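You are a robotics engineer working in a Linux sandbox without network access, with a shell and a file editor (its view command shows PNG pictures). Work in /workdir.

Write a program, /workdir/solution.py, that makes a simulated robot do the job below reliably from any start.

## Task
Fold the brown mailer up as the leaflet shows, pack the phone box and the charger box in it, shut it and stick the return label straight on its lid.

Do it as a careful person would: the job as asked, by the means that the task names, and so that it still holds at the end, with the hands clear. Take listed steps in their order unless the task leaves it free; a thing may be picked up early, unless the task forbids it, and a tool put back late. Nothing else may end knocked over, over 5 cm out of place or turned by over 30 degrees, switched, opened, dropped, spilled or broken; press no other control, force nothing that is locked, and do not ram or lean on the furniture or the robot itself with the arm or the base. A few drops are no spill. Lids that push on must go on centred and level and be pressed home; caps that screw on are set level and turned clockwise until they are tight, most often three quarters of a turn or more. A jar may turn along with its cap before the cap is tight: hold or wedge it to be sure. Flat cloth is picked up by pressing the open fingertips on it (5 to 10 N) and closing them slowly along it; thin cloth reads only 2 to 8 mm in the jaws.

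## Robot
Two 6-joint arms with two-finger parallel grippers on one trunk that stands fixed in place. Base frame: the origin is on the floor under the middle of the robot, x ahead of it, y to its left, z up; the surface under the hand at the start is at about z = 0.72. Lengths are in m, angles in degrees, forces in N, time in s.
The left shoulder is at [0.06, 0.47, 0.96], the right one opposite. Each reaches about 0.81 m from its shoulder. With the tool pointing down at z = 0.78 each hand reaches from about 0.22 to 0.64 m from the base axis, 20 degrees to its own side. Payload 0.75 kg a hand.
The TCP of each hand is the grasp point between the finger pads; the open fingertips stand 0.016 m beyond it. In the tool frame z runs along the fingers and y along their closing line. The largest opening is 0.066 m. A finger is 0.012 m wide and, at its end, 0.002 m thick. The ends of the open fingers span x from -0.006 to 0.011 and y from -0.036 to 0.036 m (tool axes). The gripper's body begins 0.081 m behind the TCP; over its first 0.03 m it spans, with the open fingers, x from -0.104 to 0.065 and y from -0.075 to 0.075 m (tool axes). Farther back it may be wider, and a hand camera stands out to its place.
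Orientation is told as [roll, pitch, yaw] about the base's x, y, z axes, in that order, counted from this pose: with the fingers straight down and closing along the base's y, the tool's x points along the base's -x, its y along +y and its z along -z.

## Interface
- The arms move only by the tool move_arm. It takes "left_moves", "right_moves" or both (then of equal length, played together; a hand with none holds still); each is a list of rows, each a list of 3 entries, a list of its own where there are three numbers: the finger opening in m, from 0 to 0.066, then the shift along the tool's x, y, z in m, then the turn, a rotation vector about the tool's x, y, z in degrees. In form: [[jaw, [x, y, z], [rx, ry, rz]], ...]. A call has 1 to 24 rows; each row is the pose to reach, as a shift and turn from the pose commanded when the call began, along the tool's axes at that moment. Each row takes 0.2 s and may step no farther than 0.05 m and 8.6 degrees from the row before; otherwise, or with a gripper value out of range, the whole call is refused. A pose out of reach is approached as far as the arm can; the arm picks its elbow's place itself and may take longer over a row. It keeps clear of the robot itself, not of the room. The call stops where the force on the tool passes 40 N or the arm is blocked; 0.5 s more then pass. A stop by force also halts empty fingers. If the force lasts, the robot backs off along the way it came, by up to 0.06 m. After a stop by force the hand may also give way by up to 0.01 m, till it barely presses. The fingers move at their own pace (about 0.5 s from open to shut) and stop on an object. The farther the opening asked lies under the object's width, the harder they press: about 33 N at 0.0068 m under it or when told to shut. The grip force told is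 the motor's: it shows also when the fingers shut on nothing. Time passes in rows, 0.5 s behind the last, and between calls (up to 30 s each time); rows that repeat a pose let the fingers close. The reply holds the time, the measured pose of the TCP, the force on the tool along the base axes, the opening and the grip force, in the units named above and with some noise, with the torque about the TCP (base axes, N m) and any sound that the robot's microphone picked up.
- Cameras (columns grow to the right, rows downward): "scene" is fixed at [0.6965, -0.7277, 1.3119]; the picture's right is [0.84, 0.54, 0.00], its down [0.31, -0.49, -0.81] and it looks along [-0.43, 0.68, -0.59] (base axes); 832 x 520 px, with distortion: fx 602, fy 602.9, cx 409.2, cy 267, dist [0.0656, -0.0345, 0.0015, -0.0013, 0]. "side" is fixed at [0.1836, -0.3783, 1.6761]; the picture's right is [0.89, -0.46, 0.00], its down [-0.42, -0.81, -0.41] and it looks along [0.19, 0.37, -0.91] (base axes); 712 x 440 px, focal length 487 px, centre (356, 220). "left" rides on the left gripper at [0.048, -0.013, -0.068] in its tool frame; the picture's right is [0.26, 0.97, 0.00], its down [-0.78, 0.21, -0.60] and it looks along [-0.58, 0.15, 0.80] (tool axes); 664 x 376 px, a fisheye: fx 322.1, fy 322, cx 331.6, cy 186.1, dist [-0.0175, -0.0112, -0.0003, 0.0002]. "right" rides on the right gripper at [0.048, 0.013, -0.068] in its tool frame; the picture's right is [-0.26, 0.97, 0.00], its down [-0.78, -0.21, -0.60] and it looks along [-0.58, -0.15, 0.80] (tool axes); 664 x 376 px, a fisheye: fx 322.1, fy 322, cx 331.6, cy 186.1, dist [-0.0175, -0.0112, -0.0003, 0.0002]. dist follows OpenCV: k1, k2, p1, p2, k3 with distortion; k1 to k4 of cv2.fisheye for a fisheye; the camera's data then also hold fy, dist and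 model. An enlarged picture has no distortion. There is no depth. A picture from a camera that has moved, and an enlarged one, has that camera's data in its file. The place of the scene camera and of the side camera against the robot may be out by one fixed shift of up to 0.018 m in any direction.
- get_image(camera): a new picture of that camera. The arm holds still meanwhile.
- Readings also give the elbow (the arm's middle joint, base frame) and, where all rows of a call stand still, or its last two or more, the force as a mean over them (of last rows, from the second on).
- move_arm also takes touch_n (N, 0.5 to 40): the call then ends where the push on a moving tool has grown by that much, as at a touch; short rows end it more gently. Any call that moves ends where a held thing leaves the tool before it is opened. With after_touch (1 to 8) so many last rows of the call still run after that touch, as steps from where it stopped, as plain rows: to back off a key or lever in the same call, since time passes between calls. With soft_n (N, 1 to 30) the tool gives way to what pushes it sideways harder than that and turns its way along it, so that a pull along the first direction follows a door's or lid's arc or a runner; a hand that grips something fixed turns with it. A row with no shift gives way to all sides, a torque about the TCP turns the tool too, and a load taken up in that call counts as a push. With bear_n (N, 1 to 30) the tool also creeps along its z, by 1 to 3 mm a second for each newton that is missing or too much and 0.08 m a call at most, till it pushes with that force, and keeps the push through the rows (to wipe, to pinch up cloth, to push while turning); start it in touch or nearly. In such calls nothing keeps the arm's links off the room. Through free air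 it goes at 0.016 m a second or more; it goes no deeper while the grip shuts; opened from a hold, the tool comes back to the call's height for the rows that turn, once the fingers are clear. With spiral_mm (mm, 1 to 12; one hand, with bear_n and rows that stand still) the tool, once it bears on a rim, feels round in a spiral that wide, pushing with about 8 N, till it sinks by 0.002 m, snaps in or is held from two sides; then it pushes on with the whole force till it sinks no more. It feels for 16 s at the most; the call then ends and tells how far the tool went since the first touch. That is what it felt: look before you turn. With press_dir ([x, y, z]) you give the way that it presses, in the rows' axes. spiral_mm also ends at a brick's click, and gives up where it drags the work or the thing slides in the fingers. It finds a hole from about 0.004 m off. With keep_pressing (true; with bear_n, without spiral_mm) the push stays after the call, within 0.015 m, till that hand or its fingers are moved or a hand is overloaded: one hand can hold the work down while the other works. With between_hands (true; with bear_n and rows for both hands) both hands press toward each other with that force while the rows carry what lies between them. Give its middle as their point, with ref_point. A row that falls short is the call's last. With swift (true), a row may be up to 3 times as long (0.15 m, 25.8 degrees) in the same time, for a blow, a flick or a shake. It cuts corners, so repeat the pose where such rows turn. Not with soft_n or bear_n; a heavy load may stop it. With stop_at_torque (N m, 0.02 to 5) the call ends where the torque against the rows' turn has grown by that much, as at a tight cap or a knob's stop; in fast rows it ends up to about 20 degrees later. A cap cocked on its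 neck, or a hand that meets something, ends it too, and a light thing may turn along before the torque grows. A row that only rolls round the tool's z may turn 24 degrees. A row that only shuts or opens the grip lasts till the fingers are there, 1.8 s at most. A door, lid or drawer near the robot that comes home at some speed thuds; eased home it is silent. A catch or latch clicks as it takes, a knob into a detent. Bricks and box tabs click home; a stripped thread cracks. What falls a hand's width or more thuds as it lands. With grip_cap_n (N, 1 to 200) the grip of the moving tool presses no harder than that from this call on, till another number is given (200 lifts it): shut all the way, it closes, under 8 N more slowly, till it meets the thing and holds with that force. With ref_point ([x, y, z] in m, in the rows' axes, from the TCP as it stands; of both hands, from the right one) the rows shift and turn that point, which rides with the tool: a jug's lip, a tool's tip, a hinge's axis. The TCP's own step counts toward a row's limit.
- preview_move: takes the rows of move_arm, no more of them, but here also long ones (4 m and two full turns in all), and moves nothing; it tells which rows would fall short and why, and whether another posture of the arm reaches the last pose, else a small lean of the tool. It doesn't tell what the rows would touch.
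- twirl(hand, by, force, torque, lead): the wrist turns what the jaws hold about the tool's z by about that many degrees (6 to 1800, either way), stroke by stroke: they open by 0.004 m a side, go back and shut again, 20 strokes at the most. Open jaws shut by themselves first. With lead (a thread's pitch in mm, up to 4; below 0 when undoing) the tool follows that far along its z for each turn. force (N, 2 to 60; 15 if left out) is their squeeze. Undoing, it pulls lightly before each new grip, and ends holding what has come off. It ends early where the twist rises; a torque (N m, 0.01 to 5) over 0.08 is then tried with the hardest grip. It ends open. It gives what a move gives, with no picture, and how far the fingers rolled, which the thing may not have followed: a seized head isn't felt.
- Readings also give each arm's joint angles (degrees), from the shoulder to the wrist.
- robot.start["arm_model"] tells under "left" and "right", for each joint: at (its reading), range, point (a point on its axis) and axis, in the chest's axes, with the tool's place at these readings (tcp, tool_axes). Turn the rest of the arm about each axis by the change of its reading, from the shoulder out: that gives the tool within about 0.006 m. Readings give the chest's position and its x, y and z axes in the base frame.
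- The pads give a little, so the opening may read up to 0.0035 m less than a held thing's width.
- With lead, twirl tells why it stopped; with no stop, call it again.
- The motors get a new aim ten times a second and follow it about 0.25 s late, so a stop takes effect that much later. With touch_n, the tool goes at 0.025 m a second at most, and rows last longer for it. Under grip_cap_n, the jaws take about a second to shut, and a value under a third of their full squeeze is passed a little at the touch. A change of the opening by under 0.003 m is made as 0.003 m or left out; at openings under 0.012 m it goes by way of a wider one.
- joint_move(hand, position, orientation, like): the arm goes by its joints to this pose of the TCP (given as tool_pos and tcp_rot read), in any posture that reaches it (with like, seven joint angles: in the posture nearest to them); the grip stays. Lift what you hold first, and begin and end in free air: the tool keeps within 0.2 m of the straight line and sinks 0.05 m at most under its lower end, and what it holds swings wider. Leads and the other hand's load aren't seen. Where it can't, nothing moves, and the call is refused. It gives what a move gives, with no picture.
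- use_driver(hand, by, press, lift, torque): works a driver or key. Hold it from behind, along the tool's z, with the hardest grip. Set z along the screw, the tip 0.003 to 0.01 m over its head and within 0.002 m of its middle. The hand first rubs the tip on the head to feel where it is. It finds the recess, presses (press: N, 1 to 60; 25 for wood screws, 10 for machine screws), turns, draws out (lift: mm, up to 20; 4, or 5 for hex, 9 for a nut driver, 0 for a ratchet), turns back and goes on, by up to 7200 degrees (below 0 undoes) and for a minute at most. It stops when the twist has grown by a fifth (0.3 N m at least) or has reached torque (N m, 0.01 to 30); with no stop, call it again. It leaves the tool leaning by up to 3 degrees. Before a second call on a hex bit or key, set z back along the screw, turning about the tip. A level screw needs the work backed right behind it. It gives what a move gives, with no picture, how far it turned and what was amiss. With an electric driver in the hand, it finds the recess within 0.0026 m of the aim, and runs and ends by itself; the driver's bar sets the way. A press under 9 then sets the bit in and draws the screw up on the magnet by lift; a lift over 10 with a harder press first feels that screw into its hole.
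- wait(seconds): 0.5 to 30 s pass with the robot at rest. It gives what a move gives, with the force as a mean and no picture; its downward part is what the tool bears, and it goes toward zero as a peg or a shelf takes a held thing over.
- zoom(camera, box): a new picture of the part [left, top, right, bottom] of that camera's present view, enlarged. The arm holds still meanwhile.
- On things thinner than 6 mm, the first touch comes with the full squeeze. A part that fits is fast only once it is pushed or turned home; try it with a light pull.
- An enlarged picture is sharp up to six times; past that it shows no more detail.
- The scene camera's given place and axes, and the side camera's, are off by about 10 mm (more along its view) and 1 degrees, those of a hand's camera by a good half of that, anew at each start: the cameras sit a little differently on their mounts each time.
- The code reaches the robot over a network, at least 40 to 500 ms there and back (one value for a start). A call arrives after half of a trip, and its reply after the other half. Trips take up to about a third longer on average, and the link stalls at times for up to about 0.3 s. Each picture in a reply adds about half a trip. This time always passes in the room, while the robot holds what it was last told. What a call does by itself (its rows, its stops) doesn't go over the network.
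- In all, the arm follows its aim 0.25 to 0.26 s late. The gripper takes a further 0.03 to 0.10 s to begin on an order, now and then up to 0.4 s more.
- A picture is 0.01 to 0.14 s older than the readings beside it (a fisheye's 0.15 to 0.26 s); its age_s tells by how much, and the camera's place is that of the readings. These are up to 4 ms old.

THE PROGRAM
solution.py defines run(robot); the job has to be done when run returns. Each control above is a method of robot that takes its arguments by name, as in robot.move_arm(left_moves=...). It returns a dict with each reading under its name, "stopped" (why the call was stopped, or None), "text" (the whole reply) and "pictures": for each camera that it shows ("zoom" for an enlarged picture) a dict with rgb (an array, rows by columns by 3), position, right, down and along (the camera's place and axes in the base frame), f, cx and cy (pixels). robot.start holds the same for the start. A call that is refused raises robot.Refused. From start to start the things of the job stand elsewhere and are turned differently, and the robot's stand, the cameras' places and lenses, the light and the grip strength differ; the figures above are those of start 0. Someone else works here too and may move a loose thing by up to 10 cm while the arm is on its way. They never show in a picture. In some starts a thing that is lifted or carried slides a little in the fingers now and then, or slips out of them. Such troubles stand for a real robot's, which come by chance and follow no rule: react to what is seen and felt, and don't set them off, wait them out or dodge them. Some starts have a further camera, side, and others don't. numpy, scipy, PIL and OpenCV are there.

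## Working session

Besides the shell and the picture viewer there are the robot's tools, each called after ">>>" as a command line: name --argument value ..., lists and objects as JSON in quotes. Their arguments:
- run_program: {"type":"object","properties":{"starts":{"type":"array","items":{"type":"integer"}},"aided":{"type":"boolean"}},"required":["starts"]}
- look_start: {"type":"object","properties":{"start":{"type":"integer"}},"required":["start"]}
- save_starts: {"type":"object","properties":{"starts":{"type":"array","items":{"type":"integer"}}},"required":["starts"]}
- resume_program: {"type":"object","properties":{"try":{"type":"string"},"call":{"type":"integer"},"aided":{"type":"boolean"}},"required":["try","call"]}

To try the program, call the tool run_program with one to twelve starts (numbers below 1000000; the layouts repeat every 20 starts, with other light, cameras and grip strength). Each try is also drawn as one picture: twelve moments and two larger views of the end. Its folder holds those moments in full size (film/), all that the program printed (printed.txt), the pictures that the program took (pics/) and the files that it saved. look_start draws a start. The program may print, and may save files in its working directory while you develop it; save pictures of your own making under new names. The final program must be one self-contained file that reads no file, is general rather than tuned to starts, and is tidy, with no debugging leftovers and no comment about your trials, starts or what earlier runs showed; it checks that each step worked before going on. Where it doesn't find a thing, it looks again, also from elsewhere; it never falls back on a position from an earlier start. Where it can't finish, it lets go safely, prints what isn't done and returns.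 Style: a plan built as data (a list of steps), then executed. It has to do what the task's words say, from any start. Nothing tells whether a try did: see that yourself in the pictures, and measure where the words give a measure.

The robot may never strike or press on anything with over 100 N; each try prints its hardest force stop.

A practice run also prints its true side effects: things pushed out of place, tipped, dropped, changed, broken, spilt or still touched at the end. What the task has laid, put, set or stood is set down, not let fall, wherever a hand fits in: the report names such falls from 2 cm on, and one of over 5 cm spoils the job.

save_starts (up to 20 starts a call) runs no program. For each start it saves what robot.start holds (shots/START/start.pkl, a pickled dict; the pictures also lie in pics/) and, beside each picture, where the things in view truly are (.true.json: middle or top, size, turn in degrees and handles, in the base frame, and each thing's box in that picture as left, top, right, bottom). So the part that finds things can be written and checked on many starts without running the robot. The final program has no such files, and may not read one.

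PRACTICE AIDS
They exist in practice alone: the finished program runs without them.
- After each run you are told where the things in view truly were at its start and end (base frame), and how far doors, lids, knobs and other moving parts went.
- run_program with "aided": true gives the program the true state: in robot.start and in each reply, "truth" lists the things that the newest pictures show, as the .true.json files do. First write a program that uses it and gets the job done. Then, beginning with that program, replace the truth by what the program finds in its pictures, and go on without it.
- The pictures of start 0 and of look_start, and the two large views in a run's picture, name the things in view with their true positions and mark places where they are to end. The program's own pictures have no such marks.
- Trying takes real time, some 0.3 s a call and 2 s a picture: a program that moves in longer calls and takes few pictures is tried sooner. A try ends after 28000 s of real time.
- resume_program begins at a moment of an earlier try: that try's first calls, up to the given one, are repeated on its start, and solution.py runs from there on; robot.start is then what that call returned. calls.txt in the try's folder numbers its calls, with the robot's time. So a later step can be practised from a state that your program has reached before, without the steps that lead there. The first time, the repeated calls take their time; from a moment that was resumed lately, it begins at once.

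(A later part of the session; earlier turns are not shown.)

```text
truly, at the end (base frame, m): brown mailer middle [0.413, 0.021, 0.721], turned -71.0 degrees; phone box middle [0.421, 0.027, 0.732], turned 109.0 degrees; brown mailer inside top [0.416, 0.022, 0.723], turned -71.0 degrees; charger box middle [0.414, 0.023, 0.75], turned -72.0 degrees; return label middle [0.415, -0.003, 0.78], turned -71.0 degrees; label feeder middle [0.351, -0.263, 0.757], turned -99.0 degrees; brown mailer right wall top middle [0.444, -0.069, 0.78], turned to 93.0 degrees (shut 90.0, open 0.0); brown mailer left wall top middle [0.381, 0.111, 0.78], turned to 92.1 degrees (shut 90.0, open 0.0); brown mailer right outer wall middle [0.445, -0.072, 0.751], turned to 89.5 degrees (shut 90.0, open 0.0); brown mailer right front ear middle [0.414, -0.079, 0.75], turned to 89.5 degrees (shut 90.0, open 0.0); brown mailer right lid wing middle [0.442, -0.061, 0.756], turned to 88.9 degrees (shut 90.0, open 0.0); brown mailer right inner wall middle [0.443, -0.065, 0.751], turned to 86.3 degrees (shut 90.0, open 0.0); brown mailer left outer wall middle [0.38, 0.114, 0.751], turned to 89.5 degrees (shut 90.0, open 0.0); brown mailer left back ear middle [0.41, 0.121, 0.749], turned to 90.0 degrees (shut 90.0, open 0.0); brown mailer left lid wing middle [0.384, 0.104, 0.757], turned to 88.9 degrees (shut 90.0, open 0.0); brown mailer left inner wall middle [0.382, 0.107, 0.751], turned to 87.2 degrees (shut 90.0, open 0.0)
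truly, parts that move: brown mailer right outer wall turns from 90 (shut) to 0 (open) degrees: -0 at the start, -3.8 to 90.4 on the way, 89.5 at the end; brown mailer right wall top turns from 90 (shut) to 0 (open) degrees: 0 at the start, -0.5 to 98.8 on the way, 93 at the end; brown mailer left lid wing turns from 90 (shut) to 0 (open) degrees: 0 at the start, -1.8 to 95.8 on the way, 88.9 at the end; brown mailer right inner wall turns from 90 (shut) to 0 (open) degrees: 0 at the start, 0 to 110 on the way, 86.3 at the end; brown mailer right back ear turns from 90 (shut) to 0 (open) degrees: 0 at the start, -20.2 to 134.1 on the way, 89.5 at the end; brown mailer right front ear turns from 90 (shut) to 0 (open) degrees: -0 at the start, -27.3 to 167.8 on the way, 89.5 at the end; brown mailer back wall turns from 90 (shut) to 0 (open) degrees: -0 at the start, -0.4 to 92.4 on the way, 90.9 at the end; brown mailer front wall turns from 90 (shut) to 0 (open) degrees: 0 at the start, 0 to 146.1 on the way, 89.5 at the end
The mailer is folded, packed, shut and labelled.

start 335: the program ran to its end; ended at 1543 s after 839 calls; force stops 0; side effects: none; picture: runs/128_start335/film.png
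truly, at the start (base frame, m): brown mailer middle [0.336, 0.006, 0.721], turned -94.0 degrees; phone box middle [0.584, 0.256, 0.729], turned -5.0 degrees; brown mailer inside top [0.34, 0.006, 0.723], turned -94.0 degrees; charger box middle [0.393, 0.279, 0.729], turned -71.0 degrees; return label middle [0.501, -0.293, 0.795], turned -61.0 degrees; brown mailer left inner wall middle [0.348, 0.199, 0.721], turned to 0.0 degrees (shut 90.0, open 0.0); brown mailer left wall top middle [0.346, 0.167, 0.721], turned to 0.0 degrees (shut 90.0, open 0.0); brown mailer right front ear middle [0.244, -0.108, 0.721], turned to -0.0 degrees (shut 90.0, open 0.0); brown mailer right outer wall middle [0.327, -0.122, 0.721], turned to -0.0 degrees (shut 90.0, open 0.0); brown mailer left outer wall middle [0.344, 0.134, 0.721], turned to -0.0 degrees (shut 90.0, open 0.0); brown mailer front wall middle [0.25, 0.012, 0.721], turned to 0.0 degrees (shut 90.0, open 0.0); brown mailer right wall top middle [0.325, -0.154, 0.721], turned to 0.0 degrees (shut 90.0, open 0.0); brown mailer left back ear middle [0.428, 0.12, 0.721], turned to 0.0 degrees (shut 90.0, open 0.0); brown mailer right inner wall middle [0.323, -0.187, 0.721], turned to 0.0 degrees (shut 90.0, open 0.0); brown mailer left front ear middle [0.259, 0.131, 0.721], turned to -0.0 degrees (shut 90.0, open 0.0); brown mailer right back ear middle [0.413, -0.119, 0.721], turned to 0.0 degrees (shut 90.0, open 0.0)
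truly, at the end (base frame, m): brown mailer middle [0.408, 0.006, 0.721], turned -89.0 degrees; phone box middle [0.418, 0.007, 0.732], turned -88.0 degrees; brown mailer inside top [0.412, 0.006, 0.723], turned -89.0 degrees; charger box middle [0.408, 0.012, 0.75], turned -88.0 degrees; return label middle [0.409, -0.017, 0.78], turned -89.0 degrees; brown mailer right wall top middle [0.41, -0.089, 0.78], turned to 93.3 degrees (shut 90.0, open 0.0); brown mailer left wall top middle [0.406, 0.101, 0.781], turned to 87.8 degrees (shut 90.0, open 0.0); label feeder middle [0.539, -0.272, 0.757], turned -61.0 degrees; brown mailer left outer wall middle [0.406, 0.105, 0.751], turned to 89.5 degrees (shut 90.0, open 0.0); brown mailer right outer wall middle [0.41, -0.092, 0.751], turned to 89.6 degrees (shut 90.0, open 0.0); brown mailer right lid wing middle [0.41, -0.081, 0.756], turned to 88.9 degrees (shut 90.0, open 0.0); brown mailer left lid wing middle [0.406, 0.093, 0.757], turned to 88.9 degrees (shut 90.0, open 0.0); brown mailer left inner wall middle [0.406, 0.097, 0.752], turned to 91.5 degrees (shut 90.0, open 0.0); brown mailer right inner wall middle [0.41, -0.085, 0.751], turned to 86.0 degrees (shut 90.0, open 0.0); brown mailer left back ear middle [0.437, 0.102, 0.749], turned to 89.5 degrees (shut 90.0, open 0.0); brown mailer right front ear middle [0.378, -0.09, 0.75], turned to 89.5 degrees (shut 90.0, open 0.0)
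truly, parts that move: brown mailer left inner wall turns from 90 (shut) to 0 (open) degrees: 0 at the start, -0.1 to 111.4 on the way, 91.5 at the end; brown mailer left wall top turns from 90 (shut) to 0 (open) degrees: 0 at the start, -0.9 to 97 on the way, 87.8 at the end; brown mailer right front ear turns from 90 (shut) to 0 (open) degrees: -0 at the start, -27.9 to 167 on the way, 89.5 at the end; brown mailer right outer wall turns from 90 (shut) to 0 (open) degrees: -0 at the start, -0.2 to 90.5 on the way, 89.6 at the end; brown mailer left outer wall turns from 90 (shut) to 0 (open) degrees: -0 at the start, -3.4 to 90.5 on the way, 89.5 at the end; brown mailer front wall turns from 90 (shut) to 0 (open) degrees: 0 at the start, 0 to 146.6 on the way, 89.2 at the end; brown mailer right wall top turns from 90 (shut) to 0 (open) degrees: 0 at the start, -0.5 to 98 on the way, 93.3 at the end; brown mailer left back ear turns from 90 (shut) to 0 (open) degrees: 0 at the start, -19.6 to 164 on the way, 89.5 at the end
The mailer is folded, packed, shut and labelled.

start 336: the program ran to its end; ended at 1525 s after 845 calls; force stops 0; side effects: none; picture: runs/128_start336/film.png
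truly, at the start (base frame, m): brown mailer middle [0.332, 0.109, 0.721], turned -75.0 degrees; phone box middle [0.606, 0.345, 0.729], turned 110.0 degrees; brown mailer inside top [0.336, 0.11, 0.723], turned -75.0 degrees; charger box middle [0.371, 0.387, 0.729], turned 49.0 degrees; return label middle [0.522, -0.174, 0.795], turned -90.0 degrees; brown mailer right outer wall middle [0.364, -0.015, 0.721], turned to -0.0 degrees (shut 90.0, open 0.0); brown mailer right wall top middle [0.373, -0.046, 0.721], turned to 0.0 degrees (shut 90.0, open 0.0); brown mailer right inner wall middle [0.381, -0.078, 0.721], turned to 0.0 degrees (shut 90.0, open 0.0); brown mailer right front ear middle [0.28, -0.028, 0.721], turned to -0.0 degrees (shut 90.0, open 0.0); brown mailer right back ear middle [0.444, 0.015, 0.721], turned to 0.0 degrees (shut 90.0, open 0.0); brown mailer left back ear middle [0.384, 0.247, 0.721], turned to 0.0 degrees (shut 90.0, open 0.0); brown mailer left lid wing middle [0.47, 0.258, 0.721], turned to 0.0 degrees (shut 90.0, open 0.0); brown mailer left inner wall middle [0.283, 0.296, 0.721], turned to 0.0 degrees (shut 90.0, open 0.0); brown mailer left wall top middle [0.291, 0.265, 0.721], turned to 0.0 degrees (shut 90.0, open 0.0); brown mailer front wall middle [0.249, 0.088, 0.721], turned to 0.0 degrees (shut 90.0, open 0.0); brown mailer left outer wall middle [0.3, 0.233, 0.721], turned to -0.0 degrees (shut 90.0, open 0.0)
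truly, at the end (base frame, m): brown mailer middle [0.406, 0.005, 0.721], turned -91.0 degrees; phone box middle [0.417, 0.007, 0.732], turned 90.0 degrees; brown mailer inside top [0.41, 0.005, 0.723], turned -91.0 degrees; charger box middle [0.406, 0.008, 0.75], turned -90.0 degrees; return label middle [0.408, -0.016, 0.781], turned -90.0 degrees; silver charging socket middle [0.405, -0.305, 0.722], turned -90.0 degrees; brown mailer right wall top middle [0.405, -0.09, 0.78], turned to 93.4 degrees (shut 90.0, open 0.0); brown mailer left wall top middle [0.407, 0.1, 0.781], turned to 89.6 degrees (shut 90.0, open 0.0); blue battery cover middle [0.325, -0.31, 0.724], turned -90.0 degrees; red earpiece middle [0.405, -0.355, 0.722], turned -90.0 degrees; brown mailer right outer wall middle [0.405, -0.093, 0.751], turned to 89.5 degrees (shut 90.0, open 0.0); brown mailer left outer wall middle [0.407, 0.104, 0.751], turned to 89.5 degrees (shut 90.0, open 0.0); white display middle [0.475, -0.33, 0.722], turned -90.0 degrees; brown mailer right lid wing middle [0.406, -0.082, 0.756], turned to 88.9 degrees (shut 90.0, open 0.0); brown mailer left lid wing middle [0.408, 0.093, 0.757], turned to 88.9 degrees (shut 90.0, open 0.0); brown mailer left inner wall middle [0.407, 0.097, 0.752], turned to 89.8 degrees (shut 90.0, open 0.0)
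truly, parts that move: brown mailer right outer wall turns from 90 (shut) to 0 (open) degrees: -0 at the start, -3.3 to 90.5 on the way, 89.5 at the end; brown mailer right wall top turns from 90 (shut) to 0 (open) degrees: 0 at the start, -0.8 to 97.8 on the way, 93.4 at the end; brown mailer right inner wall turns from 90 (shut) to 0 (open) degrees: 0 at the start, 0 to 105.4 on the way, 86 at the end; brown mailer right front ear turns from 90 (shut) to 0 (open) degrees: -0 at the start, -23.7 to 166.6 on the way, 89.5 at the end; brown mailer right back ear turns from 90 (shut) to 0 (open) degrees: 0 at the start, -18.2 to 168.1 on the way, 89.7 at the end; brown mailer left back ear turns from 90 (shut) to 0 (open) degrees: 0 at the start, -27.1 to 161.2 on the way, 89.5 at the end; brown mailer left lid wing turns from 90 (shut) to 0 (open) degrees: 0 at the start, -0.1 to 96 on the way, 88.9 at the end; brown mailer left inner wall turns from 90 (shut) to 0 (open) degrees: 0 at the start, 0 to 110.6 on the way, 89.8 at the end
The mailer is folded, packed, shut and labelled.

start 327: the program ran to its end; ended at 1482 s after 896 calls; force stops 0; side effects: none; picture: runs/128_start327/film.png
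truly, at the start (base frame, m): brown mailer middle [0.357, 0.071, 0.721], turned -106.0 degrees; phone box middle [0.569, 0.298, 0.729], turned 69.0 degrees; brown mailer inside top [0.361, 0.07, 0.723], turned -106.0 degrees; charger box middle [0.314, 0.309, 0.729], turned -54.0 degrees; return label middle [0.478, -0.252, 0.795], turned -70.0 degrees; brown mailer right outer wall middle [0.321, -0.051, 0.721], turned to -0.0 degrees (shut 90.0, open 0.0); brown mailer right wall top middle [0.312, -0.083, 0.721], turned to 0.0 degrees (shut 90.0, open 0.0); brown mailer right inner wall middle [0.303, -0.114, 0.721], turned to 0.0 degrees (shut 90.0, open 0.0); brown mailer right back ear middle [0.405, -0.067, 0.721], turned to 0.0 degrees (shut 90.0, open 0.0); brown mailer right front ear middle [0.242, -0.02, 0.721], turned to -0.0 degrees (shut 90.0, open 0.0); brown mailer right lid wing middle [0.491, -0.081, 0.721], turned to 0.0 degrees (shut 90.0, open 0.0); brown mailer left inner wall middle [0.412, 0.257, 0.721], turned to 0.0 degrees (shut 90.0, open 0.0); brown mailer back wall middle [0.44, 0.047, 0.721], turned to -0.0 degrees (shut 90.0, open 0.0); brown mailer left wall top middle [0.403, 0.226, 0.721], turned to 0.0 degrees (shut 90.0, open 0.0); brown mailer front wall middle [0.275, 0.096, 0.721], turned to 0.0 degrees (shut 90.0, open 0.0); brown mailer lid middle [0.521, 0.023, 0.721], turned to -0.0 degrees (shut 90.0, open 0.0)
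truly, at the end (base frame, m): brown mailer middle [0.404, 0.01, 0.721], turned -88.0 degrees; phone box middle [0.414, 0.012, 0.732], turned -87.0 degrees; charger box middle [0.403, 0.013, 0.75], turned -87.0 degrees; return label middle [0.405, -0.012, 0.78], turned -87.0 degrees; label feeder middle [0.518, -0.238, 0.757], turned -70.0 degrees; brown mailer right wall top middle [0.408, -0.085, 0.78], turned to 94.8 degrees (shut 90.0, open 0.0); brown mailer left wall top middle [0.4, 0.105, 0.78], turned to 92.0 degrees (shut 90.0, open 0.0); brown mailer right outer wall middle [0.408, -0.089, 0.751], turned to 89.6 degrees (shut 90.0, open 0.0); silver charging socket middle [0.405, -0.355, 0.722], turned -90.0 degrees; brown mailer right lid wing middle [0.409, -0.078, 0.756], turned to 88.9 degrees (shut 90.0, open 0.0); brown mailer right front ear middle [0.376, -0.087, 0.75], turned to 89.5 degrees (shut 90.0, open 0.0); brown mailer left outer wall middle [0.4, 0.108, 0.751], turned to 89.5 degrees (shut 90.0, open 0.0); brown mailer right inner wall middle [0.408, -0.082, 0.751], turned to 84.5 degrees (shut 90.0, open 0.0); brown mailer left lid wing middle [0.401, 0.097, 0.757], turned to 88.9 degrees (shut 90.0, open 0.0); brown mailer left inner wall middle [0.4, 0.101, 0.751], turned to 87.3 degrees (shut 90.0, open 0.0); brown mailer left back ear middle [0.431, 0.106, 0.749], turned to 89.5 degrees (shut 90.0, open 0.0)
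truly, parts that move: brown mailer right outer wall turns from 90 (shut) to 0 (open) degrees: -0 at the start, -3.3 to 90.5 on the way, 89.6 at the end; brown mailer right wall top turns from 90 (shut) to 0 (open) degrees: 0 at the start, -0.7 to 97.9 on the way, 94.8 at the end; brown mailer right inner wall turns from 90 (shut) to 0 (open) degrees: 0 at the start, -0.1 to 110.8 on the way, 84.5 at the end; brown mailer right back ear turns from 90 (shut) to 0 (open) degrees: 0 at the start, -19 to 166.1 on the way, 89.5 at the end; brown mailer right front ear turns from 90 (shut) to 0 (open) degrees: -0 at the start, -20.1 to 168.9 on the way, 89.5 at the end; brown mailer right lid wing turns from 90 (shut) to 0 (open) degrees: 0 at the start, -0.4 to 95 on the way, 88.9 at the end; brown mailer left inner wall turns from 90 (shut) to 0 (open) degrees: 0 at the start, 0 to 110.4 on the way, 87.3 at the end; brown mailer back wall turns from 90 (shut) to 0 (open) degrees: -0 at the start, -0.6 to 91.3 on the way, 91 at the end
The mailer is folded, packed, shut and labelled.

start 338: the program ran to its end; ended at 1968 s after 964 calls; force stops 0; side effects: none; picture: runs/128_start338/film.png
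truly, at the start (base frame, m): brown mailer middle [0.306, -0.139, 0.721], turned -88.0 degrees; phone box middle [0.481, 0.152, 0.729], turned 87.0 degrees; brown mailer inside top [0.31, -0.139, 0.723], turned -88.0 degrees; charger box middle [0.335, 0.189, 0.729], turned -64.0 degrees; return label middle [0.397, -0.373, 0.795], turned -86.0 degrees; label feeder middle [0.44, -0.37, 0.757], turned -86.0 degrees; brown mailer right wall top middle [0.311, -0.3, 0.721], turned to 0.0 degrees (shut 90.0, open 0.0); brown mailer right outer wall middle [0.31, -0.267, 0.721], turned to -0.0 degrees (shut 90.0, open 0.0); brown mailer right inner wall middle [0.312, -0.332, 0.721], turned to 0.0 degrees (shut 90.0, open 0.0); brown mailer right back ear middle [0.395, -0.256, 0.721], turned to 0.0 degrees (shut 90.0, open 0.0); brown mailer left inner wall middle [0.3, 0.054, 0.721], turned to 0.0 degrees (shut 90.0, open 0.0); brown mailer left wall top middle [0.301, 0.021, 0.721], turned to 0.0 degrees (shut 90.0, open 0.0); brown mailer right front ear middle [0.225, -0.262, 0.721], turned to -0.0 degrees (shut 90.0, open 0.0); brown mailer left back ear middle [0.387, -0.017, 0.721], turned to 0.0 degrees (shut 90.0, open 0.0); brown mailer left outer wall middle [0.302, -0.011, 0.721], turned to -0.0 degrees (shut 90.0, open 0.0); brown mailer right lid wing middle [0.481, -0.243, 0.721], turned to 0.0 degrees (shut 90.0, open 0.0)
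truly, at the end (base frame, m): brown mailer middle [0.405, -0.006, 0.721], turned -90.0 degrees; phone box middle [0.419, -0.005, 0.732], turned 89.0 degrees; brown mailer inside top [0.409, -0.006, 0.723], turned -90.0 degrees; charger box middle [0.406, -0.006, 0.75], turned -90.0 degrees; return label middle [0.41, -0.027, 0.78], turned -90.0 degrees; label feeder middle [0.44, -0.37, 0.757], turned -86.0 degrees; brown mailer left wall top middle [0.405, 0.089, 0.781], turned to 89.9 degrees (shut 90.0, open 0.0); brown mailer right wall top middle [0.406, -0.102, 0.781], turned to 89.1 degrees (shut 90.0, open 0.0); brown mailer left outer wall middle [0.405, 0.092, 0.751], turned to 89.5 degrees (shut 90.0, open 0.0); brown mailer right outer wall middle [0.406, -0.105, 0.751], turned to 89.5 degrees (shut 90.0, open 0.0); brown mailer left lid wing middle [0.406, 0.081, 0.757], turned to 88.9 degrees (shut 90.0, open 0.0); brown mailer left inner wall middle [0.405, 0.085, 0.752], turned to 89.4 degrees (shut 90.0, open 0.0); brown mailer right lid wing middle [0.407, -0.094, 0.756], turned to 88.5 degrees (shut 90.0, open 0.0); brown mailer right front ear middle [0.374, -0.102, 0.75], turned to 89.5 degrees (shut 90.0, open 0.0); brown mailer right inner wall middle [0.406, -0.098, 0.752], turned to 90.6 degrees (shut 90.0, open 0.0); brown mailer left front ear middle [0.373, 0.089, 0.75], turned to 89.5 degrees (shut 90.0, open 0.0)
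truly, parts that move: brown mailer right wall top turns from 90 (shut) to 0 (open) degrees: 0 at the start, 0 to 96.4 on the way, 89.1 at the end; brown mailer right outer wall turns from 90 (shut) to 0 (open) degrees: -0 at the start, -0.2 to 90.4 on the way, 89.5 at the end; brown mailer right inner wall turns from 90 (shut) to 0 (open) degrees: 0 at the start, 0 to 120 on the way, 90.6 at the end; brown mailer right back ear turns from 90 (shut) to 0 (open) degrees: 0 at the start, -27.3 to 164.3 on the way, 89.5 at the end; brown mailer left inner wall turns from 90 (shut) to 0 (open) degrees: 0 at the start, 0 to 111 on the way, 89.4 at the end; brown mailer left wall top turns from 90 (shut) to 0 (open) degrees: 0 at the start, -0.7 to 97.4 on the way, 89.9 at the end; brown mailer right front ear turns from 90 (shut) to 0 (open) degrees: -0 at the start, -31.1 to 164.1 on the way, 89.5 at the end; brown mailer left back ear turns from 90 (shut) to 0 (open) degrees: 0 at the start, -21.4 to 172 on the way, 89.5 at the end
The mailer is folded, packed, shut and labelled.
```

```bash
cd /workdir; md5sum solution.py; cat runs/128_start329/printed.txt; ls runs/128_start329 runs/128_start329/pics | head -30; ls runs/128_start329/pics/*.png | wc -l; wc -l runs/128_start329/calls.txt; grep -n -i "stop\|click\|refus" runs/128_start329/calls.txt | cut -c1-200 | head -30; tail -5 runs/128_start329/calls.txt | cut -c1-200; head -3 runs/128_start329/calls.txt | cut -c1-200
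```

```text
4568df8e5741bb1eaeafa686303d94bb  solution.py
While trying to roll the right side over: stopped in row 4 (right hand): the force on the tool passed its limit at 40 N (the readings are from after the stop); the commanded pose is now the measured one
While trying to tuck the flap in: the rows must be a list of 1 to 24 entries
Not done: tuck the flap in; shut the lid; stick the label on.
runs/128_start329:
calls.txt
film
film.png
pics
printed.txt
solution.py

runs/128_start329/pics:
000_left.json
000_left.png
000_right.json
000_right.png
000_scene.json
000_scene.png
000_side.json
000_side.png
006_left.json
006_left.png
007_right.json
007_right.png
010_left.json
010_left.png
014_left.json
014_left.png
017_left.json
017_left.png
021_left.json
021_left.png
025_left.json
100
971 runs/128_start329/calls.txt
967 1600.5 s move_arm
968 1602.1 s joint_move
969 1603.3 s wait
970 1603.3 s get_image
971 1603.5 s get_image
1 1.1 s wait
2 3.1 s joint_move
3 5.0 s joint_move
```

View /workdir/runs/128_start329/film.png

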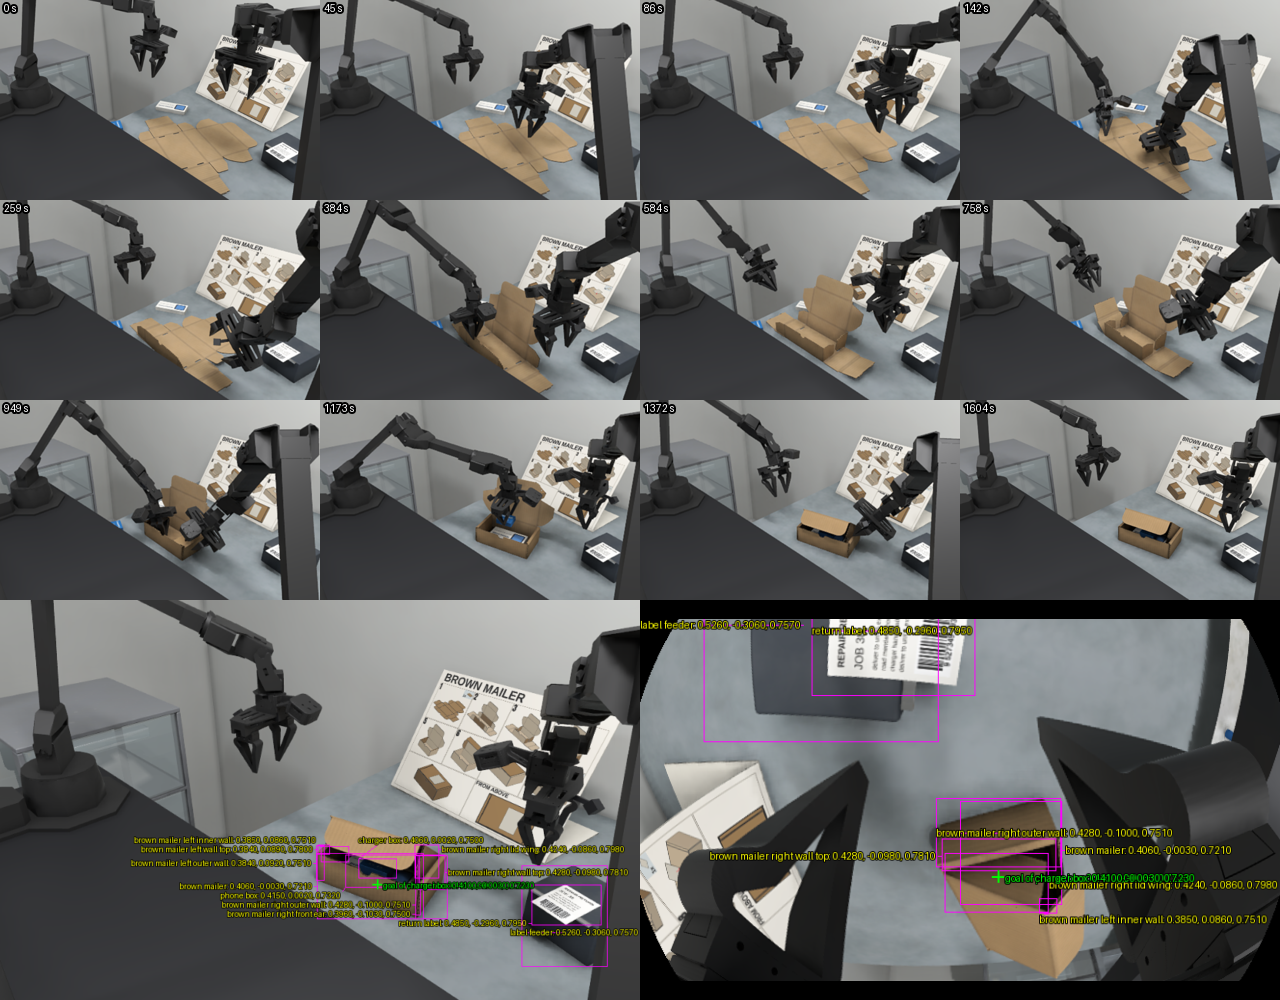

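```bash
cd /workdir; md5sum solution.py dev/solution_128.py; wc -l solution.py src/*.py; cat src/mk.sh src/final.sh; cat runs/128_start329/printed.txt
```

```text
4568df8e5741bb1eaeafa686303d94bb  solution.py
4568df8e5741bb1eaeafa686303d94bb  dev/solution_128.py
  2240 solution.py
   203 src/a_math.py
   338 src/b_arms.py
    62 src/c_model.py
   336 src/d_vision.py
    38 src/e_calib.py
   486 src/f_strokes.py
   232 src/g_room.py
   545 src/h_job.py
   127 src/z_aided.py
  4607 total
#!/bin/bash
# usage: mk.sh "N0=0;RESUME=None;LAST=99;TRIES=2" [extra files]
cd /workdir/src; cfg="$1"; shift; (cat a_math.py b_arms.py c_model.py d_vision.py e_calib.py f_strokes.py g_room.py h_job.py; echo "N0=0;RESUME=None;LAST=99;TRIES=2;$cfg"; cat z_aided.py "$@") > ../solution.py; python3 -m py_compile ../solution.py
#!/bin/bash
cd /workdir/src; cat a_math.py b_arms.py c_model.py d_vision.py e_calib.py f_strokes.py g_room.py h_job.py | sed -e :a -e '/^\n*$/{$d;N;ba' -e '}' > ../solution.py; python3 -m py_compile ../solution.py
While trying to roll the right side over: stopped in row 4 (right hand): the force on the tool passed its limit at 40 N (the readings are from after the stop); the commanded pose is now the measured one
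While trying to tuck the flap in: the rows must be a list of 1 to 24 entries
Not done: tuck the flap in; shut the lid; stick the label on.
```

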